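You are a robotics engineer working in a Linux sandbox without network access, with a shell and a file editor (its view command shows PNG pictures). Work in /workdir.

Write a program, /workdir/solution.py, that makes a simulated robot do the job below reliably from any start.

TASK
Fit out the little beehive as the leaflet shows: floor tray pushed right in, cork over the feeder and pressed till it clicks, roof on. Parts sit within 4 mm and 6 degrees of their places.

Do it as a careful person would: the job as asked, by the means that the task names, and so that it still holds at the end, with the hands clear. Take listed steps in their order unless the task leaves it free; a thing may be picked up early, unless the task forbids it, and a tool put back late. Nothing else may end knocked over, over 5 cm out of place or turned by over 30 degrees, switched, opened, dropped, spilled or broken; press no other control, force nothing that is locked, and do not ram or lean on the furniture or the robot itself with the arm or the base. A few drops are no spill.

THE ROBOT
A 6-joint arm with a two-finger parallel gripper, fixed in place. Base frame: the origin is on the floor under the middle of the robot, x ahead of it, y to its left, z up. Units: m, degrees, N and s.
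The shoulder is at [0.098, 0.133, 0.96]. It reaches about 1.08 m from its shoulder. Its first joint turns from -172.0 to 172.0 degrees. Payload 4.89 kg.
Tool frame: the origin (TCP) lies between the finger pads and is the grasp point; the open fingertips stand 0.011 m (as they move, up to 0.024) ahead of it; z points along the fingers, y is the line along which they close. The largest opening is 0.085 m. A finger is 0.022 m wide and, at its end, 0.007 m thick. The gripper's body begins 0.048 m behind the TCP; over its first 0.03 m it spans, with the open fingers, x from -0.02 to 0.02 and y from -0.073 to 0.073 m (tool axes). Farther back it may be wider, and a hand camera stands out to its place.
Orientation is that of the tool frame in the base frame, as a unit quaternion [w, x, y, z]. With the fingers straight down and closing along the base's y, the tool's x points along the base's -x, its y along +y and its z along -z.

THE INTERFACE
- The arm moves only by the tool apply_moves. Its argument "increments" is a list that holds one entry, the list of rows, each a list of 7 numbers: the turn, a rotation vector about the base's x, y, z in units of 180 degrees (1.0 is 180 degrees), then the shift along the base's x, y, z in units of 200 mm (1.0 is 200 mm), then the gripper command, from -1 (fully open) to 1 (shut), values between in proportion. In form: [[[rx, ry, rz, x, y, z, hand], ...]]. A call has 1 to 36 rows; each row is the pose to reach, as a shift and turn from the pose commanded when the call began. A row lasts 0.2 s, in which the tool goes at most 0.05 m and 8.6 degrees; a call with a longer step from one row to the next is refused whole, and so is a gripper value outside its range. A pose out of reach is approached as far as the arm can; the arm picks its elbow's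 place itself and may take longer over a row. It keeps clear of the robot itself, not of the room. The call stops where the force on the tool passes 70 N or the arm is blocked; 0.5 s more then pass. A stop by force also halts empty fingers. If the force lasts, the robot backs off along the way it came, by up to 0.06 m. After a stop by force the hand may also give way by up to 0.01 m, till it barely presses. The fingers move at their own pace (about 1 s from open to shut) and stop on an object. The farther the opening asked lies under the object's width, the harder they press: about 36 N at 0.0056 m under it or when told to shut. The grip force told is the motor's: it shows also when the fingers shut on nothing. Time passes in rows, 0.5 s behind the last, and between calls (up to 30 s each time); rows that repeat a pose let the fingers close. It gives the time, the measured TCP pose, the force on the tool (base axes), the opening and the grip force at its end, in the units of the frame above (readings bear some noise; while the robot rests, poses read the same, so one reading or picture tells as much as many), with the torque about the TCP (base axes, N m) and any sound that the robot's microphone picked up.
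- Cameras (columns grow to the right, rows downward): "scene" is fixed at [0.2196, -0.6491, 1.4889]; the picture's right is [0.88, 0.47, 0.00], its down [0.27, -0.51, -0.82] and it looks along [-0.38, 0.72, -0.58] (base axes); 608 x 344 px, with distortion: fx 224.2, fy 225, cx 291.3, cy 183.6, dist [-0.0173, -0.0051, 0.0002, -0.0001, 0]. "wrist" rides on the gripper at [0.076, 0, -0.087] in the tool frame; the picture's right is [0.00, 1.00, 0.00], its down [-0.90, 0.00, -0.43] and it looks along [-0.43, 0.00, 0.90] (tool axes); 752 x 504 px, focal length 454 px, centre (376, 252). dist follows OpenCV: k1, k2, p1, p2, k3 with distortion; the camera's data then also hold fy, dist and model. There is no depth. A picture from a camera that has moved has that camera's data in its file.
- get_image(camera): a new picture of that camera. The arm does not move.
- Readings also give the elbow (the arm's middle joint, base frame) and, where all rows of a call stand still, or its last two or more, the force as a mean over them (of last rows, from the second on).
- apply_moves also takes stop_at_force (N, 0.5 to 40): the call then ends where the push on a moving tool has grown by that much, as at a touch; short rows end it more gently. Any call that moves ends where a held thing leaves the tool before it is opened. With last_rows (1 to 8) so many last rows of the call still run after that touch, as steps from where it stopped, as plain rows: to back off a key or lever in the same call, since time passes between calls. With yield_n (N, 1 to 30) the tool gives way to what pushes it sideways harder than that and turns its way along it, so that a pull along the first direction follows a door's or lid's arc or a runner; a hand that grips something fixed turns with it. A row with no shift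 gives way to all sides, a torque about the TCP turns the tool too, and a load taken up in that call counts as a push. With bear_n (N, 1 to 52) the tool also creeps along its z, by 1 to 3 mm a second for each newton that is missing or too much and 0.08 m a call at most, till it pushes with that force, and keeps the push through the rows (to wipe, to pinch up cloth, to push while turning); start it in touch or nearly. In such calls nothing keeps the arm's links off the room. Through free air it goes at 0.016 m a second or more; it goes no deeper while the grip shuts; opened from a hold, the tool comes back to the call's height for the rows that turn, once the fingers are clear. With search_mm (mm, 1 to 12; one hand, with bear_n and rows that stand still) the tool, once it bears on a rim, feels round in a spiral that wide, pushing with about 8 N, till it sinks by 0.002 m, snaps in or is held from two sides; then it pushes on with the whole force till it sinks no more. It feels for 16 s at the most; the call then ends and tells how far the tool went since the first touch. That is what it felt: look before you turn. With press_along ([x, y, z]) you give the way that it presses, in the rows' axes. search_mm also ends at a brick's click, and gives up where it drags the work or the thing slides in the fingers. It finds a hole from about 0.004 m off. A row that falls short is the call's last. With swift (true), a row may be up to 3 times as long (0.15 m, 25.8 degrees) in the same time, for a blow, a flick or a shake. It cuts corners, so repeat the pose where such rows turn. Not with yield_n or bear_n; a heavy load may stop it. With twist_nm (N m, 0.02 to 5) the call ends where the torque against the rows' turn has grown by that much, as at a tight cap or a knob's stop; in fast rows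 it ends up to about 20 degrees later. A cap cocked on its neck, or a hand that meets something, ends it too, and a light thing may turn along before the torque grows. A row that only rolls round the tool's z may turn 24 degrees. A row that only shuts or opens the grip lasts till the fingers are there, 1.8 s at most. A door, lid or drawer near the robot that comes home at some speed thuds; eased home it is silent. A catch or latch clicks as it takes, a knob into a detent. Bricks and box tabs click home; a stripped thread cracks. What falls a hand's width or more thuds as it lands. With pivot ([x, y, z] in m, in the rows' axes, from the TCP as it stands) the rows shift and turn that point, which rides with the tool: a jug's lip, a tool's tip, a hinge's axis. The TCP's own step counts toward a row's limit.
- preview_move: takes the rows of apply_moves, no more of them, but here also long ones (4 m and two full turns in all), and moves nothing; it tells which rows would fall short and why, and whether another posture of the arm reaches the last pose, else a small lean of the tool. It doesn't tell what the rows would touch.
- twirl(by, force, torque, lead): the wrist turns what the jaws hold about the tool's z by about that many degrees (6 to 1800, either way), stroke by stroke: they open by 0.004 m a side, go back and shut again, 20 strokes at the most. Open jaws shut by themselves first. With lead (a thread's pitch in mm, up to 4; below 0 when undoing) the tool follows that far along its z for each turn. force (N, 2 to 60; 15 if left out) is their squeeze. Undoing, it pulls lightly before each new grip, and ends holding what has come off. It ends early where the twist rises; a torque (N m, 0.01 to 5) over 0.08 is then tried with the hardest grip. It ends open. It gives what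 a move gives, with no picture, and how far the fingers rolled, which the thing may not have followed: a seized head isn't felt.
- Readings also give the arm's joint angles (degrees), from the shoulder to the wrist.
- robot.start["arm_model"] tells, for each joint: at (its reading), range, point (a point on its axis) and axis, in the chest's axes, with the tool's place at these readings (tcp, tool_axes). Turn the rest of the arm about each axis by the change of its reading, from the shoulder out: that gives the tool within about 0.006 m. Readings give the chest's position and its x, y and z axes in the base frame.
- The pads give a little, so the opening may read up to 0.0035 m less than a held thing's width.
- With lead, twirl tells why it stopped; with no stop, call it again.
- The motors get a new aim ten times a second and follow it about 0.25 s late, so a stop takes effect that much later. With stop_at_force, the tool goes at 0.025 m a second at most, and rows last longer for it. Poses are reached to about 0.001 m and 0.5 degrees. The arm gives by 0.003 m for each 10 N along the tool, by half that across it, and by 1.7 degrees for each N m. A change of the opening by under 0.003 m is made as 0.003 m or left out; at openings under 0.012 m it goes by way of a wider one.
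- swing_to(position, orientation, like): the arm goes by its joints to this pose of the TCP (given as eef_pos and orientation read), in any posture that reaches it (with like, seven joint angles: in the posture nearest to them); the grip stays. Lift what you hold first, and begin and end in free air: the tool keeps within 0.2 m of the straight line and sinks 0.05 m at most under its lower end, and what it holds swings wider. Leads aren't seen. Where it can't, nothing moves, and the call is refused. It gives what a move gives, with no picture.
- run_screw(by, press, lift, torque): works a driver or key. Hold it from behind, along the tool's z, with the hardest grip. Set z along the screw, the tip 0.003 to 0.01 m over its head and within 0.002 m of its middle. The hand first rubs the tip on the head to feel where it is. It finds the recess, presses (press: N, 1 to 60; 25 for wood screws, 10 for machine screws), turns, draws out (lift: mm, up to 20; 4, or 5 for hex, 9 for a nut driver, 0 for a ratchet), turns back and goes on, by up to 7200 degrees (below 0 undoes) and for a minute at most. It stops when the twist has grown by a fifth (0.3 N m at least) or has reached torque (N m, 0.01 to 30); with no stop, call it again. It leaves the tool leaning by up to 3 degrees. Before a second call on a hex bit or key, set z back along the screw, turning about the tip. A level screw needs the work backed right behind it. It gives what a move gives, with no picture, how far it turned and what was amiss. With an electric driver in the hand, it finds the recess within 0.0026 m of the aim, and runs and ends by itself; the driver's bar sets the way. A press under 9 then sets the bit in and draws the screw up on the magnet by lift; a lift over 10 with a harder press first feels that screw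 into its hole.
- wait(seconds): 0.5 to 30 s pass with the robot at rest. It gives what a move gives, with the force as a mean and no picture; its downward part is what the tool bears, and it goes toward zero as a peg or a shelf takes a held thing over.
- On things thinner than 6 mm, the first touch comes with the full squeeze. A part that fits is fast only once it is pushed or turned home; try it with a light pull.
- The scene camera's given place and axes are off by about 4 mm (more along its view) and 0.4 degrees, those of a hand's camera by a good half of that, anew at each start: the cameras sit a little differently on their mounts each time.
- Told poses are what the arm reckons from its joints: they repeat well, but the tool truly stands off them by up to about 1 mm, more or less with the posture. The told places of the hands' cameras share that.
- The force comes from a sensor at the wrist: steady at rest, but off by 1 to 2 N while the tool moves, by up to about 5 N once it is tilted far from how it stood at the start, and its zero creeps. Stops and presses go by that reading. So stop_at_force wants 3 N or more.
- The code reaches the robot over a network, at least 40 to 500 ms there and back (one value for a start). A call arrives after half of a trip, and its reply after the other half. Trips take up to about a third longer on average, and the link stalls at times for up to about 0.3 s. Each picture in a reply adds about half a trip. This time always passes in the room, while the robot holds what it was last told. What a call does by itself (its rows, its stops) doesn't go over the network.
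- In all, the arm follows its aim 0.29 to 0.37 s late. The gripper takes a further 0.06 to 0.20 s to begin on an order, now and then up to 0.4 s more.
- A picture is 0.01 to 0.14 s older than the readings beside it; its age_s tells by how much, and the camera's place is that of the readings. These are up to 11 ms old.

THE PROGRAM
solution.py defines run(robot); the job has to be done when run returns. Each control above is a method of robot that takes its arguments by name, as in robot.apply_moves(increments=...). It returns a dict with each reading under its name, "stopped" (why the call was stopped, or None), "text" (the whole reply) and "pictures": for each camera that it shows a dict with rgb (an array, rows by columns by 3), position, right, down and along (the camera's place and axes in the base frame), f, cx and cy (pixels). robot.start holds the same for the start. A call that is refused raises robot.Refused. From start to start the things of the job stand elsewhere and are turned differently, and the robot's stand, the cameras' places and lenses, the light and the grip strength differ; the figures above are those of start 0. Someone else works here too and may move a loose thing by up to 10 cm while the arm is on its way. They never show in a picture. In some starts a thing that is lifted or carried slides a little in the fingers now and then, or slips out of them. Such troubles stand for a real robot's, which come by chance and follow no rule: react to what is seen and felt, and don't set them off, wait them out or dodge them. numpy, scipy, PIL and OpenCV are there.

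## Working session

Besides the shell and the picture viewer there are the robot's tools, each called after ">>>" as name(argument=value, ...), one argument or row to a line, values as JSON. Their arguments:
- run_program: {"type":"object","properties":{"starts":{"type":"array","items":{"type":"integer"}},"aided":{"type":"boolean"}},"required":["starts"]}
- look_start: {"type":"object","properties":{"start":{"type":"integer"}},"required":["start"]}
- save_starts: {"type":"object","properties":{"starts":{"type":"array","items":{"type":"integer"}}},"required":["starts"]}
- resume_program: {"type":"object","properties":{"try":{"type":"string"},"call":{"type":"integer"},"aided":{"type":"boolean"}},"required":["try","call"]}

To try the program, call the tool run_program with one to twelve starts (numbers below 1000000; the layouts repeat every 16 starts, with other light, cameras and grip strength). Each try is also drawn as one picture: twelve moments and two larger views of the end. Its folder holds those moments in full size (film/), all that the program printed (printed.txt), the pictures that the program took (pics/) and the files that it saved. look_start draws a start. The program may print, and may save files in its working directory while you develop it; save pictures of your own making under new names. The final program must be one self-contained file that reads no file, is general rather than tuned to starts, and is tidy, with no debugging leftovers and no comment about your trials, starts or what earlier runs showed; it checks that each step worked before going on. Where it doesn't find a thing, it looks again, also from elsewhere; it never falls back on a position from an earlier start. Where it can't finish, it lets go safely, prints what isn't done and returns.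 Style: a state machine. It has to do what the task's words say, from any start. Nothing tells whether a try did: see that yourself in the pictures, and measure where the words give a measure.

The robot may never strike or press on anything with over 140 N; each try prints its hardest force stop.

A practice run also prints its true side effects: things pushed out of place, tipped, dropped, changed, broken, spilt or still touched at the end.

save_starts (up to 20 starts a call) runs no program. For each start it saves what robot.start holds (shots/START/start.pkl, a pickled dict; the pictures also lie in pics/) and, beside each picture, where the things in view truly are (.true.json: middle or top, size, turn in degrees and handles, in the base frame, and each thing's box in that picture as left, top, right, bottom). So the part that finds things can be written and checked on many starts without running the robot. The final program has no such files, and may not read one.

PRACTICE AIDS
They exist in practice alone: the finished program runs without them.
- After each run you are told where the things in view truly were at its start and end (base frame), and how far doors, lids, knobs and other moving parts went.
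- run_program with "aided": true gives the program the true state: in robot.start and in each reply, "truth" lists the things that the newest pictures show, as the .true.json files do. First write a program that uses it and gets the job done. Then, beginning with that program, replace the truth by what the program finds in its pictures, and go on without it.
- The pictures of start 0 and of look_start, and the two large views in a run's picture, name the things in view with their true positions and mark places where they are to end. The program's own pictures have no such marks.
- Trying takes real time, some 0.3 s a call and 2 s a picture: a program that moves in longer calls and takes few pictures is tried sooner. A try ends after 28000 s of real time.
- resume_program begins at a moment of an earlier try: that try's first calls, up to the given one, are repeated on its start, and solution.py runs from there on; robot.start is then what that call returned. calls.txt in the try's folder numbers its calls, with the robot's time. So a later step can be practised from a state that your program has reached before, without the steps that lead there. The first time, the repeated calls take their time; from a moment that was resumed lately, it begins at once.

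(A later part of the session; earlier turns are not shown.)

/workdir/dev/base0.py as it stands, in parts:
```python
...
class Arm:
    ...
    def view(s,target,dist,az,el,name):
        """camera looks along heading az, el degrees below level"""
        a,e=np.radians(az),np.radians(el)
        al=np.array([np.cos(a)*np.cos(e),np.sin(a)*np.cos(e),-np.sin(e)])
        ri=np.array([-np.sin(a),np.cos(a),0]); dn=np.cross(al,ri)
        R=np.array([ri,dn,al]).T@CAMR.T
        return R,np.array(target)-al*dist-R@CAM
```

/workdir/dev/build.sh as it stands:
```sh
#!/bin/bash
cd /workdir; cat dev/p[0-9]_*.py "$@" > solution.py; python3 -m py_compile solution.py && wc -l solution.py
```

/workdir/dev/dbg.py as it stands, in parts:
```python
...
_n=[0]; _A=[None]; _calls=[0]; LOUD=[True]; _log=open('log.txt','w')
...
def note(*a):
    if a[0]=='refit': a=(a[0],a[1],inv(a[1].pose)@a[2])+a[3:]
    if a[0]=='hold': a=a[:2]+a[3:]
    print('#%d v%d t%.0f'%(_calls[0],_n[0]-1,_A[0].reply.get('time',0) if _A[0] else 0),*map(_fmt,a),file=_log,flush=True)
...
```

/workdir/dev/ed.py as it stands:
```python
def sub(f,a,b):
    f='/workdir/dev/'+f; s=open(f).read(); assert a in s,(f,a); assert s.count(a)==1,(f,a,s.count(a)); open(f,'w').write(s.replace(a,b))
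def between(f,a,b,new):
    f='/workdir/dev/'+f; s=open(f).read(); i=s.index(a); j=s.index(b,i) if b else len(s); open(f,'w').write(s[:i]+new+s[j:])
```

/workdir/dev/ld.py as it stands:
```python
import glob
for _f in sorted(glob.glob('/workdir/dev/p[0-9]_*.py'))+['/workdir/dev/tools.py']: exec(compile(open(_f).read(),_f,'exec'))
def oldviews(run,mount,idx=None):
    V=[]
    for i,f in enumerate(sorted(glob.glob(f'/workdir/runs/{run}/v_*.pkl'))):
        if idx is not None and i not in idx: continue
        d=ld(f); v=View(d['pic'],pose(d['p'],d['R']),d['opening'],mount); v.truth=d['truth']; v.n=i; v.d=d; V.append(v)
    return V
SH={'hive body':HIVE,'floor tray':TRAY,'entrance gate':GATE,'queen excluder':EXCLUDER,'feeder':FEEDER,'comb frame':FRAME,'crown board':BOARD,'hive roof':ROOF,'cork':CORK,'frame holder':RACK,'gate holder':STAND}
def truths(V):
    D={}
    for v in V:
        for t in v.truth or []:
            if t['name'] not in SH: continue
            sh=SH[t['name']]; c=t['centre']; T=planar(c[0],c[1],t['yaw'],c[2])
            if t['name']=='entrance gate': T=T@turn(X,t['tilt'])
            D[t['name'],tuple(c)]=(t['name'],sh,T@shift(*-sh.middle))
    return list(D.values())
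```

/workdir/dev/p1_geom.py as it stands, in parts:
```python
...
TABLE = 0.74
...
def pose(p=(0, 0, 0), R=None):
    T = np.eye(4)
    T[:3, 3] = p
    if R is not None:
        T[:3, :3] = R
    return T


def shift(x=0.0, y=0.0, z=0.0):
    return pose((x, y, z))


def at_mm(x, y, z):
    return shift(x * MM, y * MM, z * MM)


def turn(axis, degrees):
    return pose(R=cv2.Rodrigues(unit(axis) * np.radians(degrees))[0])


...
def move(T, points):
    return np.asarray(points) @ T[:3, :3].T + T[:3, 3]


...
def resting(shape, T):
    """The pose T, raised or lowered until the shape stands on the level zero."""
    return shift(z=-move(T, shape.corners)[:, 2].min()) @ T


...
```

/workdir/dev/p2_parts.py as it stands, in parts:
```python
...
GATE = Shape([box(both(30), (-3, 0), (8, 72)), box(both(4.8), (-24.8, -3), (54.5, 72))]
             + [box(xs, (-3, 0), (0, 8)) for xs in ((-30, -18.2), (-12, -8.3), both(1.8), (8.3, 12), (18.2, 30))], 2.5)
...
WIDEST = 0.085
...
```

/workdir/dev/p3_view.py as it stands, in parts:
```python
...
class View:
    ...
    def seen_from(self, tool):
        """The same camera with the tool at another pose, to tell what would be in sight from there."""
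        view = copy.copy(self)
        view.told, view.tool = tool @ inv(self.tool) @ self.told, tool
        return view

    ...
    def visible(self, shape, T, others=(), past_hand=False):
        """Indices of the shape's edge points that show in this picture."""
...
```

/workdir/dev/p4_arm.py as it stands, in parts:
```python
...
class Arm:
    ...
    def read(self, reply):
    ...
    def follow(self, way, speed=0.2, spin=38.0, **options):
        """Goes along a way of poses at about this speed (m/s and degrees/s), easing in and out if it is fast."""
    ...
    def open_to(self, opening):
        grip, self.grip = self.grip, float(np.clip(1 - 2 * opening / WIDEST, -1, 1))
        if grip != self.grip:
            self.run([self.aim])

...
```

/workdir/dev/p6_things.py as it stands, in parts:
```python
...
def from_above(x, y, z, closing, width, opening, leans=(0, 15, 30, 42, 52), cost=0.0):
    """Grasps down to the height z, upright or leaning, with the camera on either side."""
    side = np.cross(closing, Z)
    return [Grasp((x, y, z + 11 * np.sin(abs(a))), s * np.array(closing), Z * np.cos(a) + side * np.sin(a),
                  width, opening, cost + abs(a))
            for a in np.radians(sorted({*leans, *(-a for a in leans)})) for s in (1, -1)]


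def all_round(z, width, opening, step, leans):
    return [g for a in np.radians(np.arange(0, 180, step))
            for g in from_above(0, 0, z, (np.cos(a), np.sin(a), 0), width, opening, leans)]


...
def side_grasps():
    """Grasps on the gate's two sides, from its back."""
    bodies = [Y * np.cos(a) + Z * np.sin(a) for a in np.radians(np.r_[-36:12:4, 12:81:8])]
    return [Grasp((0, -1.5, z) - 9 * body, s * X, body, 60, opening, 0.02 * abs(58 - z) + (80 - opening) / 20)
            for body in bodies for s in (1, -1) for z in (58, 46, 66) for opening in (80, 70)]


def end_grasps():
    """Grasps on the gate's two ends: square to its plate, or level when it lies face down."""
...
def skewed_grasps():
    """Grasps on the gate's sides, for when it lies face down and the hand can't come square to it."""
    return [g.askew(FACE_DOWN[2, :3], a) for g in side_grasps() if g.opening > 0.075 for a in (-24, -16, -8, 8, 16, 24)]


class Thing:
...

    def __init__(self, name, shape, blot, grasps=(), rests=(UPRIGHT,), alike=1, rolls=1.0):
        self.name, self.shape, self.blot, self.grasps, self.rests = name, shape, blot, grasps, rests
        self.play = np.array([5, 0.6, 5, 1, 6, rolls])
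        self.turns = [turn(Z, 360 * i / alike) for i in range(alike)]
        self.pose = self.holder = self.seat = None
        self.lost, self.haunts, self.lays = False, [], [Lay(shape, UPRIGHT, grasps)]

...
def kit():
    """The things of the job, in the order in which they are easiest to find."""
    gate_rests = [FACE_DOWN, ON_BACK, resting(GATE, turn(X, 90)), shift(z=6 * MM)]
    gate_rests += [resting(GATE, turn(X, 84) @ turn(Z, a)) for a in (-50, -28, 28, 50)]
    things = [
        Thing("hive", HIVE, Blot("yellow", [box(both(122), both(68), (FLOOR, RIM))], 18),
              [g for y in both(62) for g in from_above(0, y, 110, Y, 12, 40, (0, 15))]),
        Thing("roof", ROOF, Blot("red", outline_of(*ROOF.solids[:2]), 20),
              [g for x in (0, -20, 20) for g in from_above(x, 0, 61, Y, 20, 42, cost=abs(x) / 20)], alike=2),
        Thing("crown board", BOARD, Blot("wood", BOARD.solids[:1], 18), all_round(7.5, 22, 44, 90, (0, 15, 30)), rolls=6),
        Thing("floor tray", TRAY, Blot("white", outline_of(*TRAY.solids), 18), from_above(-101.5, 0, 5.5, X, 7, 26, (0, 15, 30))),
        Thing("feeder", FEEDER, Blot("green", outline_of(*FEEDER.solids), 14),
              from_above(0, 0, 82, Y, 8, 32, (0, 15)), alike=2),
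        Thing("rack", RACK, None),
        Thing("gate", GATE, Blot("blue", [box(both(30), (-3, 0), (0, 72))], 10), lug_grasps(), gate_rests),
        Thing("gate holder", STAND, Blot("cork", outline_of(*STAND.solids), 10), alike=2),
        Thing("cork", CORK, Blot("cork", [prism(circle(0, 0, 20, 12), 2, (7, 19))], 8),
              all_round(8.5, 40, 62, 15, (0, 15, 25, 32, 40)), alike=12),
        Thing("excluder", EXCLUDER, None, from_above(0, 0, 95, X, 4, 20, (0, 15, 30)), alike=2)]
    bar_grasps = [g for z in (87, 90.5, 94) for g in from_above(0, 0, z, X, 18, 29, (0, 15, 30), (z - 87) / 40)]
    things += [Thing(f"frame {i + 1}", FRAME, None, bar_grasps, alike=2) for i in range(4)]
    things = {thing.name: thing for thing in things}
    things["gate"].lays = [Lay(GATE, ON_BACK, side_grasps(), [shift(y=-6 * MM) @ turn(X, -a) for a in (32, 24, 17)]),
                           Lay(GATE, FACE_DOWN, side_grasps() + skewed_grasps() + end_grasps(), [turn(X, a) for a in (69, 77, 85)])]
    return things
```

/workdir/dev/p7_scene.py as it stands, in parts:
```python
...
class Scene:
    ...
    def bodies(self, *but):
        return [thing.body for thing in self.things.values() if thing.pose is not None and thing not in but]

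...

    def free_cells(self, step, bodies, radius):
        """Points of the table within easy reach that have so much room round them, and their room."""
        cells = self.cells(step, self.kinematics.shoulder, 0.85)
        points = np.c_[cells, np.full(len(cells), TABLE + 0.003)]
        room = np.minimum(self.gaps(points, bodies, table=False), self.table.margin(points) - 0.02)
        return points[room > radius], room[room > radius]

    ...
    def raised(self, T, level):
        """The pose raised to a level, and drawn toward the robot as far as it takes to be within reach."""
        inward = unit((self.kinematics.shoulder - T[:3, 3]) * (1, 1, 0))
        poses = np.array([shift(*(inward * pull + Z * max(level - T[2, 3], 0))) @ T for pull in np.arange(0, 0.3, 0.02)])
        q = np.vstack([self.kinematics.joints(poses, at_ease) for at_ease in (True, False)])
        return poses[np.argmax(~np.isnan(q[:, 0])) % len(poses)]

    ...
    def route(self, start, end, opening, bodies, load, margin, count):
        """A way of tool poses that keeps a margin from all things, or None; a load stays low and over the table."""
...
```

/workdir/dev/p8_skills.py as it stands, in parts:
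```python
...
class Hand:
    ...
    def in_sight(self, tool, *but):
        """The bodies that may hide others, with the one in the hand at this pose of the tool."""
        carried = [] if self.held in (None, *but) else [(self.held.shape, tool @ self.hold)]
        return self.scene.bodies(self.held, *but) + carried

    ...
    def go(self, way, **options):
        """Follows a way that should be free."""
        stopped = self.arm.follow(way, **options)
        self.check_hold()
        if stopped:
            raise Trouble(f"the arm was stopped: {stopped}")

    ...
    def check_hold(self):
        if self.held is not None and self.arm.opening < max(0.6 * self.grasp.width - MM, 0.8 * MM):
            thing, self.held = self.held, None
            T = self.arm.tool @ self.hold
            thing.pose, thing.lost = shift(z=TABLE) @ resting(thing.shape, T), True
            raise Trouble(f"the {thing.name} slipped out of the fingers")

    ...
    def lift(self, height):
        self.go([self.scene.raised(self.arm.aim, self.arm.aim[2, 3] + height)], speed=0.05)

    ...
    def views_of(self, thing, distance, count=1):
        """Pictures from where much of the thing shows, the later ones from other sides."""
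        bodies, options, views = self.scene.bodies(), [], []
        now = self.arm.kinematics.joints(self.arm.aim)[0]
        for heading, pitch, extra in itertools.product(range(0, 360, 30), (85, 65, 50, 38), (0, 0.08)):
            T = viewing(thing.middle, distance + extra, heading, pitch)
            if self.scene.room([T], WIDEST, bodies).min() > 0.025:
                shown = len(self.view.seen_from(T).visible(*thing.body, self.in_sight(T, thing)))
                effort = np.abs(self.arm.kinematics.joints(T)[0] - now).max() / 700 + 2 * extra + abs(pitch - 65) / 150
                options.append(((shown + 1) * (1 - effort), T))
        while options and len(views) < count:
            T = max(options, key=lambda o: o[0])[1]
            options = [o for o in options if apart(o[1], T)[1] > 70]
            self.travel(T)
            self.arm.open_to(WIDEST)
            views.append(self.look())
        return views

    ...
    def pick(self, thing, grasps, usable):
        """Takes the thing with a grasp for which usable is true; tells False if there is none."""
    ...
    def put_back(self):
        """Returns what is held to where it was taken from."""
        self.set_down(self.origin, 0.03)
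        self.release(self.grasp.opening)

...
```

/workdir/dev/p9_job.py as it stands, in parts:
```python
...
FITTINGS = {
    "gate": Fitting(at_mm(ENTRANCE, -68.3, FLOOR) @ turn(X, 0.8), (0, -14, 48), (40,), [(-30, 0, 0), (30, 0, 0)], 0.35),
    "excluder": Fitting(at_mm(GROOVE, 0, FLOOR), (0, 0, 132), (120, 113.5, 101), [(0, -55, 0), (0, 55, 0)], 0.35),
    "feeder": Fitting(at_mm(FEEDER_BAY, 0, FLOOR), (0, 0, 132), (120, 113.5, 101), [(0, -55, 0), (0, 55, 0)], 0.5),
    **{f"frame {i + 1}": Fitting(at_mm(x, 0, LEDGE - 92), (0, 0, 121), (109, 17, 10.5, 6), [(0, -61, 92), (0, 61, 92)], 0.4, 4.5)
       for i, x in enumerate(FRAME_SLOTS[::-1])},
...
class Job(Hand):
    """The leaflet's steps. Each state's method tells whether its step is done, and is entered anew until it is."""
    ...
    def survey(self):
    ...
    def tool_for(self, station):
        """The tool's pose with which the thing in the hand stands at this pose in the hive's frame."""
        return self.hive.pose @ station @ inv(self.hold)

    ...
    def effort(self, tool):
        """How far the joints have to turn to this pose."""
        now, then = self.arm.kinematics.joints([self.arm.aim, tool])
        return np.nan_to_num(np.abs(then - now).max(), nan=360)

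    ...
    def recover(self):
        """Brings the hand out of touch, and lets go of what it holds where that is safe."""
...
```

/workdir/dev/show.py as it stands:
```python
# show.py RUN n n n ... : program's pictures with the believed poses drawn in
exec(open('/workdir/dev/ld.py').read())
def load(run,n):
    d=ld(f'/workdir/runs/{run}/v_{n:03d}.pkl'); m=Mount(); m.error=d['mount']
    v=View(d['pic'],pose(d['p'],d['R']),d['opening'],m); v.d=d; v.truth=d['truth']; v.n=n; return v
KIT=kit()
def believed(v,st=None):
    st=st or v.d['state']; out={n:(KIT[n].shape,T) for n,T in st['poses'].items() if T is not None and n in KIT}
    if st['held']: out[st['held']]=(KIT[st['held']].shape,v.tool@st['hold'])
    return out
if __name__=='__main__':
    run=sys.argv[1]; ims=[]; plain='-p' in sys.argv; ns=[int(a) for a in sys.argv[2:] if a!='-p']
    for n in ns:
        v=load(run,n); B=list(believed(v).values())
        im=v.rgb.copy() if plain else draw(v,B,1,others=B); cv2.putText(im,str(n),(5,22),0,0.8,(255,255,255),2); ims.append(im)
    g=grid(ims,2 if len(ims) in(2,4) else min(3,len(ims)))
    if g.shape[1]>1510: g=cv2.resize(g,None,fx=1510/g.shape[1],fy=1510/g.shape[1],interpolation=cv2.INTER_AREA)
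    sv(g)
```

>>> run_program(
  starts=[8,11,14,5,0,10],
  aided=true,
)

```text
start 8: the program ran to its end; ended at 810 s after 366 calls; force stops 0; side effects: none; picture: runs/022_start8/film.png
truly, at the start (base frame, m): hive body middle [0.512, 0.167, 0.813], turned -130.0 degrees; floor tray middle [0.335, 0.322, 0.754], turned 163.0 degrees; entrance gate middle [0.821, -0.231, 0.751], turned -64.0 degrees; queen excluder middle [0.702, -0.132, 0.803], turned -54.0 degrees; feeder middle [0.214, 0.47, 0.792], turned -51.0 degrees; comb frame middle [0.602, 0.006, 0.798], turned -54.0 degrees; comb frame middle [0.627, -0.028, 0.798], turned -54.0 degrees; comb frame middle [0.651, -0.062, 0.798], turned -54.0 degrees; comb frame middle [0.676, -0.096, 0.798], turned -54.0 degrees; crown board middle [0.481, 0.465, 0.751], turned -40.0 degrees; hive roof middle [0.839, 0.063, 0.778], turned -43.0 degrees; cork middle [0.723, -0.222, 0.75], turned 133.0 degrees
truly, at the end (base frame, m): hive body middle [0.572, 0.195, 0.813], turned 65.0 degrees; floor tray middle [0.547, 0.179, 0.762], turned 65.0 degrees; entrance gate middle [0.61, 0.118, 0.802], turned 65.0 degrees; hive roof middle [0.558, 0.2, 0.908], turned -115.0 degrees; frame holder middle [0.652, -0.063, 0.754], turned -54.0 degrees
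While trying to put the feeder in: the fingers missed the feeder.
While trying to put the frame 4 in: the frame 4 slipped out of the fingers.
The hive is fitted out.

start 11: the program ran to its end; ended at 762 s after 323 calls; force stops 0; side effects: none; picture: runs/022_start11/film.png
truly, at the start (base frame, m): hive body middle [0.59, 0.199, 0.813], turned 54.0 degrees; floor tray middle [0.309, 0.296, 0.754], turned -41.0 degrees; entrance gate middle [0.885, -0.299, 0.745], turned -120.0 degrees; queen excluder middle [0.774, -0.145, 0.803], turned -45.0 degrees; feeder middle [0.225, 0.548, 0.792], turned -46.0 degrees; comb frame middle [0.654, -0.025, 0.798], turned -45.0 degrees; comb frame middle [0.684, -0.054, 0.798], turned -45.0 degrees; comb frame middle [0.713, -0.084, 0.798], turned -45.0 degrees; comb frame middle [0.743, -0.114, 0.798], turned -45.0 degrees; crown board middle [0.437, 0.557, 0.751], turned 130.0 degrees; hive roof middle [0.837, 0.048, 0.778], turned -43.0 degrees; cork middle [0.684, -0.209, 0.75], turned 163.0 degrees
truly, at the end (base frame, m): hive body middle [0.597, 0.215, 0.813], turned 69.0 degrees; floor tray middle [0.574, 0.198, 0.762], turned 69.0 degrees; hive roof middle [0.583, 0.22, 0.908], turned -111.0 degrees
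The hive is fitted out.

start 14: the program ran to its end; ended at 719 s after 311 calls; force stops 0; side effects: none; picture: runs/022_start14/film.png
truly, at the start (base frame, m): hive body middle [0.64, 0.191, 0.813], turned 52.0 degrees; floor tray middle [0.413, 0.349, 0.754], turned -42.0 degrees; entrance gate middle [0.651, -0.091, 0.745], turned -76.0 degrees; queen excluder middle [0.795, -0.095, 0.803], turned -52.0 degrees; feeder middle [0.35, 0.581, 0.792], turned 48.0 degrees; comb frame middle [0.69, 0.039, 0.798], turned -52.0 degrees; comb frame middle [0.716, 0.006, 0.798], turned -52.0 degrees; comb frame middle [0.742, -0.027, 0.798], turned -52.0 degrees; comb frame middle [0.768, -0.06, 0.798], turned -52.0 degrees; crown board middle [0.509, 0.465, 0.751], turned -43.0 degrees; hive roof middle [0.966, 0.019, 0.778], turned -45.0 degrees; cork middle [0.878, -0.274, 0.75], turned 133.0 degrees
truly, at the end (base frame, m): hive body middle [0.636, 0.214, 0.813], turned 67.0 degrees; floor tray middle [0.612, 0.198, 0.762], turned 67.0 degrees; hive roof middle [0.622, 0.219, 0.908], turned -113.0 degrees; frame holder middle [0.743, -0.028, 0.754], turned -52.0 degrees; leaflet middle [0.811, 0.421, 0.873], turned -45.0 degrees
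The hive is fitted out.

start 5: the program ran to its end; ended at 627 s after 292 calls; force stops 0; side effects: none; picture: runs/022_start5/film.png
truly, at the start (base frame, m): hive body middle [0.692, 0.183, 0.813], turned -49.0 degrees; floor tray middle [0.448, 0.37, 0.754], turned 130.0 degrees; entrance gate middle [0.965, -0.221, 0.753], turned 35.0 degrees; queen excluder middle [0.888, -0.111, 0.803], turned -44.0 degrees; feeder middle [0.399, 0.608, 0.792], turned 107.0 degrees; comb frame middle [0.766, 0.008, 0.798], turned -44.0 degrees; comb frame middle [0.796, -0.021, 0.798], turned -44.0 degrees; comb frame middle [0.826, -0.051, 0.798], turned -44.0 degrees; comb frame middle [0.856, -0.08, 0.798], turned -44.0 degrees; crown board middle [0.589, 0.491, 0.751], turned -37.0 degrees; hive roof middle [0.979, 0.041, 0.778], turned -45.0 degrees; cork middle [0.858, -0.229, 0.75], turned 95.0 degrees
truly, at the end (base frame, m): hive body middle [0.692, 0.183, 0.813], turned -49.0 degrees; entrance gate middle [0.607, 0.18, 0.802], turned -49.0 degrees; hive roof middle [0.703, 0.194, 0.908], turned -49.0 degrees; frame holder middle [0.828, -0.052, 0.754], turned -44.0 degrees
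The hive is fitted out.

start 0: the program ran to its end; ended at 767 s after 327 calls; force stops 0; side effects: none; picture: runs/022_start0/film.png
truly, at the start (base frame, m): hive body middle [0.678, 0.342, 0.813], turned -145.0 degrees; floor tray middle [0.457, 0.458, 0.754], turned -175.0 degrees; entrance gate middle [1.038, 0.057, 0.745], turned 47.0 degrees; queen excluder middle [0.81, 0.032, 0.803], turned -45.0 degrees; feeder middle [0.298, 0.607, 0.792], turned 149.0 degrees; comb frame middle [0.689, 0.152, 0.798], turned -45.0 degrees; comb frame middle [0.719, 0.122, 0.798], turned -45.0 degrees; comb frame middle [0.749, 0.093, 0.798], turned -45.0 degrees; comb frame middle [0.779, 0.063, 0.798], turned -45.0 degrees; crown board middle [0.528, 0.697, 0.751], turned 134.0 degrees; hive roof middle [0.908, 0.194, 0.778], turned 137.0 degrees; cork middle [0.852, -0.119, 0.75], turned 36.0 degrees; frame holder middle [0.75, 0.092, 0.754], turned -45.0 degrees; gate holder middle [0.887, -0.003, 0.753], turned 45.0 degrees
truly, at the end (base frame, m): hive body middle [0.695, 0.377, 0.813], turned 65.0 degrees; floor tray middle [0.67, 0.362, 0.762], turned 65.0 degrees; entrance gate middle [0.733, 0.301, 0.802], turned 65.0 degrees; hive roof middle [0.682, 0.384, 0.908], turned 65.0 degrees; frame holder middle [0.75, 0.092, 0.754], turned -45.0 degrees
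The hive is fitted out.

start 10: the program ran to its end; ended at 647 s after 299 calls; force stops 0; side effects: none; picture: runs/022_start10/film.png
truly, at the start (base frame, m): hive body middle [0.664, 0.239, 0.813], turned -148.0 degrees; floor tray middle [0.37, 0.413, 0.754], turned 82.0 degrees; entrance gate middle [0.939, -0.197, 0.745], turned 45.0 degrees; queen excluder middle [0.806, -0.08, 0.803], turned -46.0 degrees; feeder middle [0.198, 0.514, 0.792], turned -97.0 degrees; comb frame middle [0.688, 0.042, 0.798], turned -46.0 degrees; comb frame middle [0.717, 0.012, 0.798], turned -46.0 degrees; comb frame middle [0.746, -0.018, 0.798], turned -46.0 degrees; comb frame middle [0.776, -0.048, 0.798], turned -46.0 degrees; crown board middle [0.552, 0.514, 0.751], turned -49.0 degrees; hive roof middle [1.028, 0.071, 0.778], turned -117.0 degrees; cork middle [0.859, -0.144, 0.75], turned 111.0 degrees
truly, at the end (base frame, m): hive body middle [0.675, 0.208, 0.813], turned -28.0 degrees; entrance gate middle [0.597, 0.173, 0.802], turned -28.0 degrees; hive roof middle [0.681, 0.221, 0.908], turned -28.0 degrees; leaflet middle [0.889, 0.467, 0.873], turned -51.0 degrees
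The hive is fitted out.
```

```bash
cd /workdir
for r in runs/022_*; do echo $r tray $(grep "tray in" $r/log.txt | grep -v STATE | grep -v TROUBLE| sed 's/.*tray in//' | cut -d'|' -f1 | tr '\n' ' ') $(grep "lowered" $r/log.txt | sed 's/.*lowered //; s/ \[.*//' | uniq -c | awk '$1>1{print $2$3"x"$1}') sight $(grep sight $r/log.txt | awk '{printf "%d ",$5}'); done; sed -n '/put the crown board in/,$p' runs/022_start0/log.txt | cut -c1-140 | grep -v settle; grep -h inspect runs/022*/log.txt
```

```text
runs/022_start0 tray [-133.2 -0.2 -0.1 [-131.2 -0.5 -2.2 [-0.5 -0.3 2.4 crownboardx2 sight 0 0 0 118 236 20 241 232 230 169 0 0 9 0
runs/022_start10 tray [-0.3 -0.0 -0.2 sight 0 117 236 9 241 224 230 164 90 122 0
runs/022_start11 tray [0.2 0.1 -0.3 sight 0 114 239 14 242 234 188 132 60 129 0
runs/022_start14 tray [0.1 -0.2 -0.2 sight 0 116 232 20 206 203 180 135 86 26 0
runs/022_start5 tray [0.2 0.2 0.2 sight 0 121 234 80 242 234 234 164 91 164 0
runs/022_start8 tray [-0.5 0.1 0.9 gatex4 sight 0 117 117 118 117 230 78 205 202 181 131 90 91 0
#252 v67 t593 STATE put the crown board in
#252 v67 t593 grasp crown board [0.0 0.0 31.7|0.0 180.0 0.0] 0 [-0.    0.    0.09]
#255 v68 t600 refit crown board [0.7 1.9 0.0|-0.0 -0.0 0.0] 0.8845 143
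#257 v69 t602 near 0.9211 135
#259 v69 t607 grip crown board 0.0218 35.4 [-0.11 -0.48  0.8 ]
#261 v70 t608 hold crown board 0.8549 81 [0.4 0.1 0.1|-0.0 -0.0 -0.0]
#261 v70 t608 slid crown board 0.9667 80 [1.1 0.2 -0.1|0.1 -0.2 -0.0]
#261 v70 t608 sight 0
#263 v71 t617 hold crown board 0.931 80 [0.4 0.3 0.4|-0.1 0.1 0.1]
#263 v71 t617 refit hive [0.0 0.0 0.0|-0.0 0.0 -0.0] 0 0
#265 v71 t621 lowered crown board [-0.6 0.3 4.8|-0.0 -0.0 -0.0]
#266 v71 t622 sight 0
#267 v72 t622 hold crown board 0.83 80 [0.2 0.7 -0.2|-0.4 0.0 0.1]
#267 v72 t622 slid crown board 0.9426 80 [0.6 0.3 -0.3|-1.0 -0.1 0.1]
#267 v72 t622 refit hive [0.0 0.0 0.0|-0.0 0.0 -0.0] 0 0
#269 v72 t628 lowered crown board [0.0 -0.4 -1.0|-0.0 -0.2 -0.0]
#274 v73 t636 refit hive [0.3 -0.4 -0.3|-0.0 0.0 -0.0] 0.7618 277
#274 v73 t636 refit crown board [0.5 0.4 -0.7|-0.1 -0.1 0.0] 0.9573 229
#274 v73 t636 sits crown board True [0.5 0.4 -0.7|-0.1 -0.1 0.0]
#274 v73 t636 STATE put the cork in
#274 v73 t636 grasp cork [0.0 0.0 31.1|23.5 -178.5 -0.0] 0 [ 0.   -0.    0.09]
#277 v74 t643 refit cork [-0.2 0.2 1.0|-0.1 -0.1 1.1] 0.8074 51
#279 v75 t646 near 0.9149 52
#281 v75 t650 grip cork 0.0398 35.6 [-0.55 -0.42  0.81]
#283 v76 t652 hold cork 0.7149 36 [0.2 0.2 0.3|0.0 0.0 0.0]
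#283 v76 t652 slid cork 0.9334 36 [-0.4 0.4 1.3|-0.3 -0.0 -0.0]
#283 v76 t652 sight 9
#285 v77 t662 hold cork 0.9218 36 [-0.3 -0.1 -0.3|-0.0 -0.0 0.0]
#285 v77 t662 refit hive [-0.0 -0.4 0.1|0.0 -0.0 -0.0] 0.8041 210
#287 v78 t667 hold cork 0.8789 36 [-0.6 -0.0 -0.4|-0.0 -0.0 0.0]
#287 v78 t667 refit hive [-0.0 0.2 -0.2|-0.0 0.0 0.0] 0.8878 101
#289 v78 t672 lowered cork [-0.0 0.3 0.3|0.1 -0.1 0.1]
#292 v79 t676 refit hive [0.2 0.1 0.1|-0.0 0.0 0.0] 0.9005 146
#292 v79 t676 refit cork [0.0 0.2 0.3|-0.0 -0.0 -0.0] 0.847 51
#292 v79 t676 sits cork True [0.0 0.2 0.3|-0.0 -0.0 -0.0]
#292 v79 t676 STATE press the cork till it clicks
#294 v80 t679 refit hive [-0.4 -0.3 -0.0|0.0 0.0 -0.0] 0.8855 125
#297 v80 t689    reply stopped in row 26: the force on the tool changed by as much as was asked; the commanded pose now lies on the row's li
#297 v80 t689 press 22 [0.2 -0.4 -0.3|-0.2 -0.1 -0.0] [-1.  -0.5  3.4]
#303 v82 t702 refit hive [0.5 0.2 0.7|-0.0 -0.0 0.1] 0.5428 837
#303 v82 t702 STATE put the roof on
#303 v82 t702 grasp roof [0.0 0.0 85.3|180.0 0.0 0.0] 0 [ 0.   -0.    0.09]
#306 v83 t708 refit roof [1.3 0.9 -0.5|0.0 0.0 0.0] 0.7302 177
#308 v84 t711 near 0.8162 143
#310 v84 t715 grip roof 0.0199 35.1 [-0.35 -0.29  0.77]
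#312 v85 t717 hold roof 0.877 95 [0.0 -0.1 0.2|0.2 0.1 0.0]
#312 v85 t717 sight 0
#314 v86 t727 hold roof 0.8114 93 [0.0 -0.4 0.1|0.5 -0.0 -0.0]
#314 v86 t727 slid roof 0.9543 93 [0.2 -0.8 0.1|0.2 -0.1 -0.0]
#314 v86 t727 refit hive [0.0 0.0 0.0|0.0 0.0 0.0] 0 0
#316 v86 t733 lowered roof [-0.3 -0.1 -0.1|0.2 0.1 -0.1]
#321 v87 t744 refit hive [-2.3 -0.1 -0.7|0.0 0.0 -0.1] 0.8277 55
#321 v87 t744 refit roof [0.6 -1.0 -0.2|0.0 0.1 0.1] 0.7252 272
#321 v87 t744 sits roof True [0.6 -1.0 -0.2|0.0 0.1 0.1]
#321 v87 t744 STATE check the hive
#327 v90 t762 refit hive [1.7 0.3 1.1|-0.0 -0.0 0.0] 0.5382 427
#327 v90 t762 refit floor tray [0.6 0.3 -2.1|-0.0 -0.7 -0.1] 0.8941 58
#327 v90 t762 inspect floor tray [0.6 0.3 -2.1|-0.0 -0.7 -0.1]
#327 v90 t762 refit gate [0.8 0.8 -1.1|0.4 -0.4 -0.5] 0.7242 142
#327 v90 t762 inspect gate [0.8 0.8 -1.1|0.4 -0.4 -0.5]
#327 v90 t762 refit roof [0.5 -0.9 -0.4|-0.7 -0.1 0.1] 0.5051 675
#327 v90 t762 inspect roof [0.5 -0.9 -0.4|-0.7 -0.1 0.1]
#327 v90 t762 inspect floor tray [0.6 0.3 -2.1|-0.0 -0.7 -0.1]
#327 v90 t762 inspect gate [0.8 0.8 -1.1|0.4 -0.4 -0.5]
#327 v90 t762 inspect roof [0.5 -0.9 -0.4|-0.7 -0.1 0.1]
#299 v81 t643 inspect gate [1.0 -0.4 -1.5|-0.6 -0.4 0.1]
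#299 v81 t643 inspect roof [-0.5 -0.3 0.3|0.3 -0.1 -0.1]
#323 v86 t758 inspect floor tray [0.0 -0.5 -0.2|0.3 -0.9 -0.1]
#323 v86 t758 inspect gate [1.2 -0.8 -0.0|-0.7 -0.5 -0.6]
#323 v86 t758 inspect roof [0.1 -0.7 -0.3|-0.6 -0.0 0.1]
#311 v88 t714 inspect floor tray [0.0 0.6 -1.1|0.1 -0.5 0.0]
#311 v88 t714 inspect gate [0.6 0.3 0.1|0.3 -0.4 -0.2]
#311 v88 t714 inspect roof [0.5 0.7 0.8|0.4 -0.0 -0.1]
#292 v84 t624 inspect gate [0.7 -0.5 -1.2|-0.6 -0.2 0.8]
#292 v84 t624 inspect roof [-0.7 -0.2 -0.3|0.2 -0.1 -0.1]
#366 v99 t806 inspect gate [0.6 0.6 -0.3|1.4 -0.4 -0.3]
#366 v99 t806 inspect roof [-0.7 1.0 0.3|0.2 -0.1 -0.1]
```

```bash
cd /workdir; sed -n '/put the gate in/,/STATE put the excl/p' runs/022_start8/log.txt | cut -c1-140; sed -n '/put the floor tray in/,/STATE push/p' runs/022_start0/log.txt | cut -c1-140
```

```text
#66 v20 t168 STATE put the gate in
#66 v20 t168 grasp gate [-3.9 5.2 36.0|-29.6 110.4 -110.4] 1 [0.012 0.002 0.089]
#68 v21 t183 refit gate [1.5 -0.4 -0.2|1.1 0.1 1.2] 0.6836 174
#70 v21 t187 settle 1 [0.165 0.354 0.168]
#71 v22 t187 near 0.6373 179
#73 v22 t192 grip gate 0.072 34.6 [-0.17  0.12  1.01]
#75 v23 t194 hold gate 0.5449 128 [-0.2 0.2 -0.1|-0.1 -0.0 0.2]
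#75 v23 t194 slid gate 0.6908 126 [-1.0 0.1 0.3|-0.1 0.7 0.6]
#81 v24 t213 refit gate [-0.4 -1.4 -5.7|-0.9 1.9 1.4] 0.7278 208
#81 v24 t213 grasp gate [0.0 7.9 61.4|83.7 -83.7 58.6] 0 [-0.001  0.005  0.09 ]
#84 v25 t222 refit gate [-2.4 1.3 1.2|-1.1 0.2 -0.6] 0.8272 166
#85 v25 t224 settle 0 [0.284 0.036 0.184]
#86 v26 t224 near 0.7754 167
#88 v26 t229 grip gate 0.06 34.4 [-0.18 -0.38  2.32]
#90 v27 t231 hold gate 0.795 127 [-0.4 0.6 -0.3|-0.1 -0.4 -0.1]
#90 v27 t231 slid gate 0.8831 129 [-1.0 0.6 0.5|-0.2 -0.8 -0.1]
#96 v28 t250 refit gate [-0.3 -2.5 -21.0|-2.8 0.0 1.1] 0.6238 179
#96 v28 t250 grasp gate [0.0 -28.9 78.8|-106.7 106.7 34.7] 0.07168 [0.001 0.075 0.049]
#99 v29 t258 refit gate [1.0 4.3 -1.8|3.5 -0.4 -0.7] 0.7884 182
#100 v29 t260 settle 0 [0.211 0.412 0.371]
#101 v30 t260 near 0.7169 159
#103 v30 t265 grip gate 0.0099 35.1 [-0.14  1.42 -2.4 ]
#105 v31 t266 hold gate 0.7915 110 [0.2 -0.2 0.2|0.3 -0.0 -0.2]
#105 v31 t266 sight 117.7
#107 v32 t276 hold gate 0.582 108 [0.1 -0.4 -0.0|0.2 0.0 -0.1]
#107 v32 t276 slid gate 0.7155 108 [-1.4 -0.3 0.2|0.9 2.3 -0.2]
#107 v32 t276 refit hive [0.5 0.1 0.6|-0.0 -0.0 0.5] 0.6046 270
#110 v32 t281 settle 2 [0.142 0.239 0.364]
#111 v32 t285 lowered gate [0.7 0.9 5.2|0.1 -0.2 -0.4]
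#112 v32 t287 sight 117.7
#113 v33 t287 hold gate 0.6856 109 [0.2 0.1 0.0|0.1 0.0 -0.1]
#113 v33 t287 refit hive [-0.4 0.7 -1.1|0.0 0.0 0.2] 0.5597 283
#115 v33 t291 settle 1 [0.304 0.063 0.56 ]
#116 v33 t296 lowered gate [0.1 0.1 3.8|0.1 0.2 -0.5]
#117 v33 t298 sight 118.7
#118 v34 t298 hold gate 0.6651 109 [0.2 -0.0 0.1|0.1 0.1 -0.1]
#118 v34 t298 refit hive [0.3 0.3 -0.0|0.0 -0.0 -0.1] 0.6024 273
#131 v34 t317 settle 11 [1.009 0.494 0.323]
#132 v34 t319 lowered gate [1.2 1.8 41.1|0.4 -0.2 0.1]
#133 v34 t320 sight 117.7
#134 v35 t320 hold gate 0.7021 109 [0.1 0.1 0.1|0.1 0.1 -0.1]
#134 v35 t320 refit hive [-0.4 1.7 0.1|0.0 -0.0 -0.2] 0.6236 261
#137 v35 t325 settle 2 [0.265 0.179 0.616]
#138 v35 t330 lowered gate [-0.3 0.0 1.2|-0.0 0.0 -0.3]
#141 v36 t333 refit hive [0.2 -0.8 0.9|-0.0 -0.0 -0.2] 0.6523 340
#141 v36 t333 refit gate [0.6 0.0 -0.1|0.5 -0.6 -1.0] 0.5656 129
#141 v36 t333 sits gate True [0.6 0.0 -0.1|0.5 -0.6 -1.0]
#141 v36 t333 STATE put the excluder in
#40 v14 t103 STATE put the floor tray in
#40 v14 t103 grasp floor tray [-101.5 -6.3 32.0|-119.3 -119.3 -15.7] 0.2618 [-0.002  0.023  0.087]
#43 v15 t110 refit floor tray [1.4 0.4 -0.2|-0.0 0.0 -0.0] 0.8796 130
#44 v15 t112 settle 0 [0.027 0.046 0.171]
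#45 v16 t112 near 0.8338 99
#47 v16 t117 grip floor tray 0.0066 35.6 [0.   0.5  0.35]
#49 v17 t119 hold floor tray 0.7067 70 [-0.1 0.1 -0.1|-0.1 -0.1 0.0]
#49 v17 t119 slid floor tray 0.8267 72 [-0.7 0.2 0.1|-1.1 1.9 -0.2]
#49 v17 t119 sight 0
#51 v18 t131 hold floor tray 0.7226 72 [0.6 -0.4 0.3|0.1 0.1 -0.1]
#51 v18 t131 refit hive [0.0 0.0 0.0|0.0 -0.0 0.0] 0 0
#54 v18 t135 settle 2 [0.511 0.362 0.684]
#55 v18 t137 tray in [-133.2 -0.2 -0.1|0.1 -0.1 0.1]
#56 v18 t139 sight 0
#58 v19 t141 hold floor tray 0.7606 72 [0.6 -0.4 0.2|0.1 0.1 -0.1]
#58 v19 t141 refit hive [0.0 0.0 0.0|0.0 -0.0 0.0] 0 0
#60 v19 t144 settle 1 [0.571 0.251 0.557]
#61 v19 t146 tray in [-131.2 -0.5 -2.2|0.1 -0.0 -0.3]
#62 v19 t147 sight 0
#64 v20 t152 hold floor tray 0.7341 72 [0.5 -0.7 0.4|0.2 0.1 -0.1]
#64 v20 t152 refit hive [0.0 0.0 0.0|0.0 -0.0 0.0] 0 0
#68 v20 t158 settle 3 [0.188 0.393 0.505]
#70 v20 t167 tray in [-0.5 -0.3 2.4|-0.2 -0.0 -0.2]
#72 v20 t171 STATE push the floor tray home
```

```bash
cd /workdir; python3 - <<'EOF'
import pickle
d=pickle.load(open('runs/022_start8/v_020.pkl','rb'))
for t in d['truth']: print(t)
EOF
python3 dev/show.py 022_start8 3 4 8 9 -p
```

```text
{'name': 'hive body', 'centre': [0.573, 0.194, 0.813], 'size': [0.244, 0.166, 0.146], 'yaw': 66.0, 'tilt': 0, 'foot_top_z': [0.74, 0.886]}
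{'name': 'floor tray', 'centre': [0.549, 0.179, 0.762], 'size': [0.21, 0.11, 0.028], 'yaw': 66.0, 'tilt': 0, 'foot_top_z': [0.748, 0.776]}
{'name': 'entrance gate', 'centre': [0.821, -0.231, 0.751], 'size': [0.06, 0.026, 0.072], 'yaw': -64.0, 'tilt': 83, 'foot_top_z': [0.721, 0.782]}
{'name': 'queen excluder', 'centre': [0.702, -0.132, 0.803], 'size': [0.004, 0.111, 0.111], 'yaw': -54.0, 'tilt': 2, 'foot_top_z': [0.748, 0.859]}
{'name': 'feeder', 'centre': [0.214, 0.47, 0.792], 'size': [0.055, 0.109, 0.104], 'yaw': -51.0, 'tilt': 0, 'foot_top_z': [0.74, 0.844]}
{'name': 'comb frame', 'centre': [0.602, 0.006, 0.798], 'size': [0.018, 0.122, 0.1], 'yaw': -54.0, 'tilt': 0, 'foot_top_z': [0.748, 0.848]}
{'name': 'comb frame', 'centre': [0.627, -0.028, 0.798], 'size': [0.018, 0.122, 0.1], 'yaw': -54.0, 'tilt': 0, 'foot_top_z': [0.748, 0.848]}
{'name': 'comb frame', 'centre': [0.651, -0.062, 0.798], 'size': [0.018, 0.122, 0.1], 'yaw': -54.0, 'tilt': 0, 'foot_top_z': [0.748, 0.848]}
{'name': 'comb frame', 'centre': [0.676, -0.096, 0.798], 'size': [0.018, 0.122, 0.1], 'yaw': -54.0, 'tilt': 0, 'foot_top_z': [0.748, 0.848]}
{'name': 'crown board', 'centre': [0.481, 0.465, 0.751], 'size': [0.23, 0.122, 0.022], 'yaw': -40.0, 'tilt': 0, 'foot_top_z': [0.74, 0.762]}
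{'name': 'hive roof', 'centre': [0.839, 0.063, 0.778], 'size': [0.276, 0.176, 0.076], 'yaw': -43.0, 'tilt': 0, 'foot_top_z': [0.74, 0.816]}
{'name': 'cork', 'centre': [0.723, -0.222, 0.75], 'size': [0.04, 0.04, 0.019], 'yaw': 133.0, 'tilt': 0, 'foot_top_z': [0.74, 0.759]}
{'name': 'frame holder', 'centre': [0.652, -0.063, 0.754], 'size': [0.215, 0.11, 0.028], 'yaw': -54.0, 'tilt': 0, 'foot_top_z': [0.74, 0.768]}
{'name': 'gate holder', 'centre': [0.806, -0.191, 0.753], 'size': [0.05, 0.064, 0.026], 'yaw': 34.0, 'tilt': 0, 'foot_top_z': [0.74, 0.766]}
```

View /workdir/tmp/o.png

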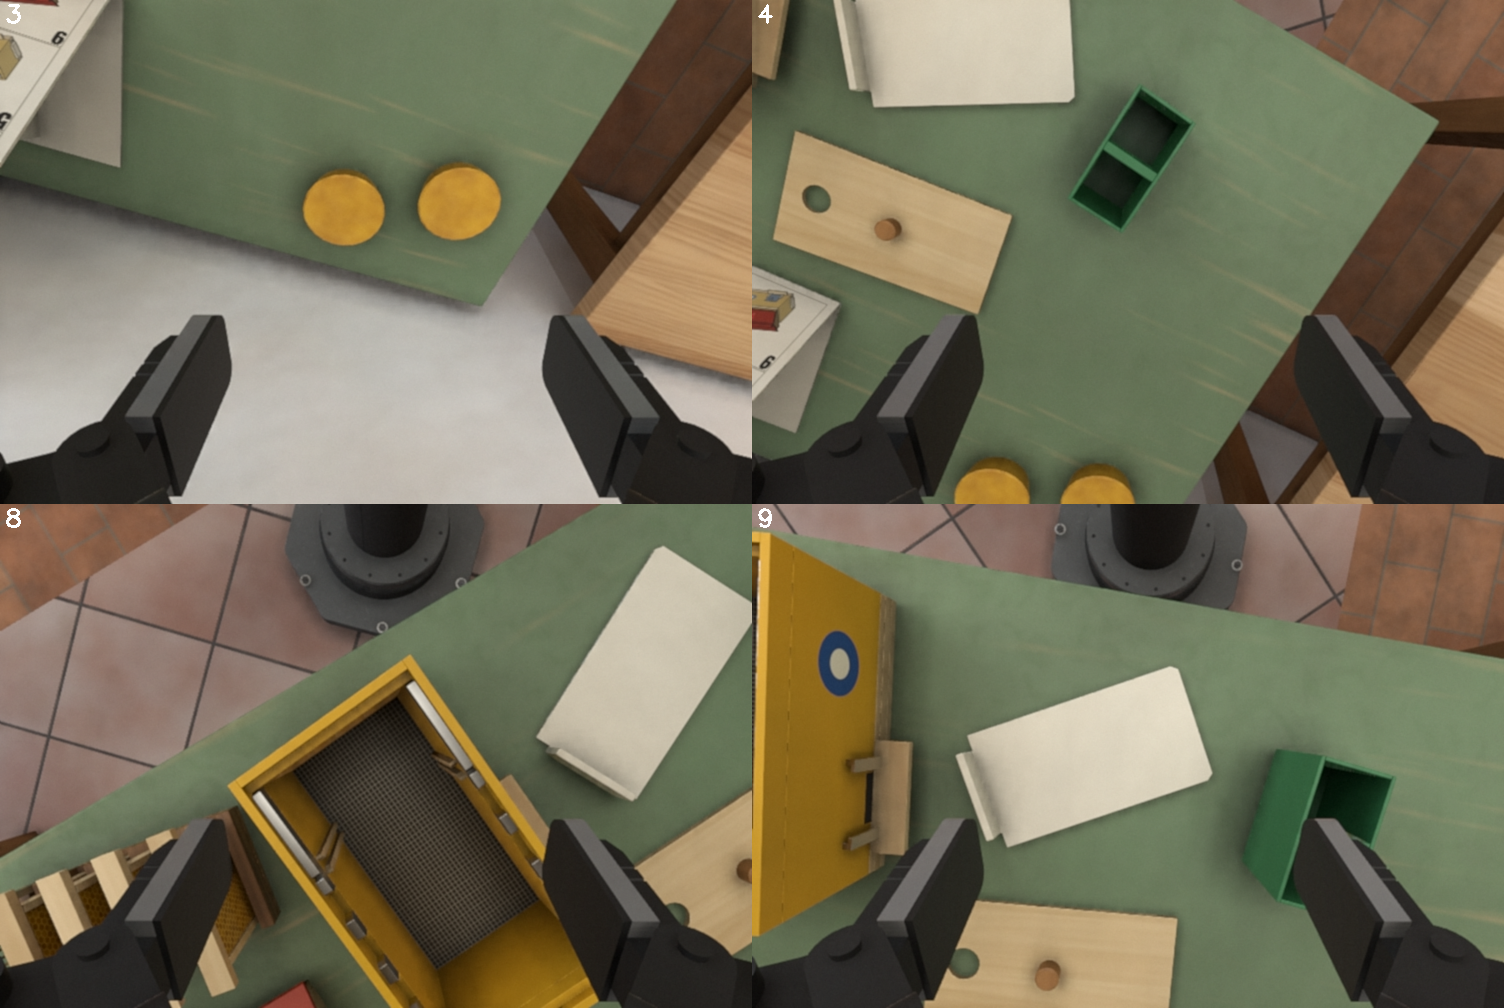

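```bash
cd /workdir; cat > tmp/e.py <<'EOF'
exec(open('/workdir/dev/ed.py').read())
sub('p8_skills.py','''            T = self.arm.tool @ self.hold
            thing.pose, thing.lost = shift(z=TABLE) @ resting(thing.shape, T), True
''','''            thing.pose, thing.lost = self.scene.fallen(thing, self.arm.tool @ self.hold), True
''')
sub('p8_skills.py','''                shown = len(self.view.seen_from(T).visible(*thing.body, self.in_sight(T, thing)))
''','''                shown = 0 if thing.lost else len(self.view.seen_from(T).visible(*thing.body, self.in_sight(T, thing)))
''')
sub('p7_scene.py','''    def free_cells(self''','''    def fallen(self, thing, T):
        """Where a thing comes to stand if it sinks straight down from the pose T."""
        falls = np.arange(0, 0.5, 0.004)
        gaps = self.gaps(move(T, thing.shape.cage) - falls[:, None, None] * Z, self.bodies(thing)).min(1)
        return shift(z=-falls[np.argmax(gaps < 0.001)]) @ T

    def free_cells(self''')
sub('p6_things.py','''alike=1, rolls=1.0):''','''alike=1, play=(1, 6, 1)):''')
sub('p6_things.py','''np.array([5, 0.6, 5, 1, 6, rolls])''','''np.array([5, 0.6, 5, *play])''')
sub('p6_things.py','''all_round(7.5, 22, 44, 90, (0, 15, 30)), rolls=6),''','''
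              [g for closing, cost in ((X, 0), (Y, 0.6)) for g in from_above(0, 0, 7.5, closing, 22, 44, (0, 15, 30), cost)], play=(1, 6, 6)),''')
sub('p6_things.py','''from_above(-101.5, 0, 5.5, X, 7, 26, (0, 15, 30))),''','''
              from_above(-101.5, 0, 5.5, X, 7, 26, (0, 15, 30)), play=(0.1, 6, 0.3)),''')
EOF
python3 tmp/e.py; sed -i 's/, $/,/' dev/p6_things.py
cat > dev/drop1.py <<'EOF'

def run(robot):
    job=Job(robot); job.survey(); rng=np.random.default_rng(int(abs(job.hive.pose[0,3])*1e7)%100000)
    L=[rng.choice(['floor tray','feeder','crown board']),rng.choice(['frame 1','frame 2','excluder']),rng.choice(['gate','cork']),rng.choice(['frame 4','frame 3','roof'])]
    for name in L:
        t=job.things[name]
        try:
            if not job.pick(t,side_grasps()+skewed_grasps()+end_grasps() if name=='gate' else t.grasps,bool): print('no grasp',name); continue
            job.lift(0.04); H=job.hive.pose
            if name=='floor tray': S=[at_mm(-50,200,20)@turn(Z,a) for a in range(0,360,90)]
            elif name=='gate': S=[at_mm(0,200,20)@turn(Z,a)@resting(GATE,turn(X,b)) for b in (-32,69) for a in range(0,360,45)]
            else: f=FITTINGS[name]; S=[f.above@f.seat@T for T in t.turns+[turn(Z,180)]]
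            way=None
            for s in sorted(S,key=lambda s:job.effort(job.tool_for(s))):
                way=job.scene.route(job.arm.aim,job.tool_for(s),job.arm.opening,job.scene.bodies(t),job.load,0.02,50)
                if way is not None: break
            if way is None: print('no way',name); job.put_back(); continue
            k=max(2,int(len(way)*rng.uniform(0.15,0.95))); job.go(way[:k],speed=0.14)
            job.arm.open_to(min(job.grasp.width+0.02,WIDEST)); job.arm.run([job.arm.aim]*3)
            T=job.arm.tool@job.hold; job.held=None; t.pose,t.lost=job.scene.fallen(t,T),True
            job.arm.follow([job.scene.raised(job.arm.aim,job.arm.aim[2,3]+0.06)],speed=0.1)
        except Trouble as e:
            print(name,e); T=t.pose
            if job.held: job.recover(); continue
        n0=_n[0]
        try: job.views_of(t,0.36,4)
        except Trouble as e: print(e)
        note('DROP',name.replace(' ','_'),n0,_n[0],T)
EOF
dev/build.sh dev/dbg.py dev/drop1.py
```

```text
1897 solution.py
```

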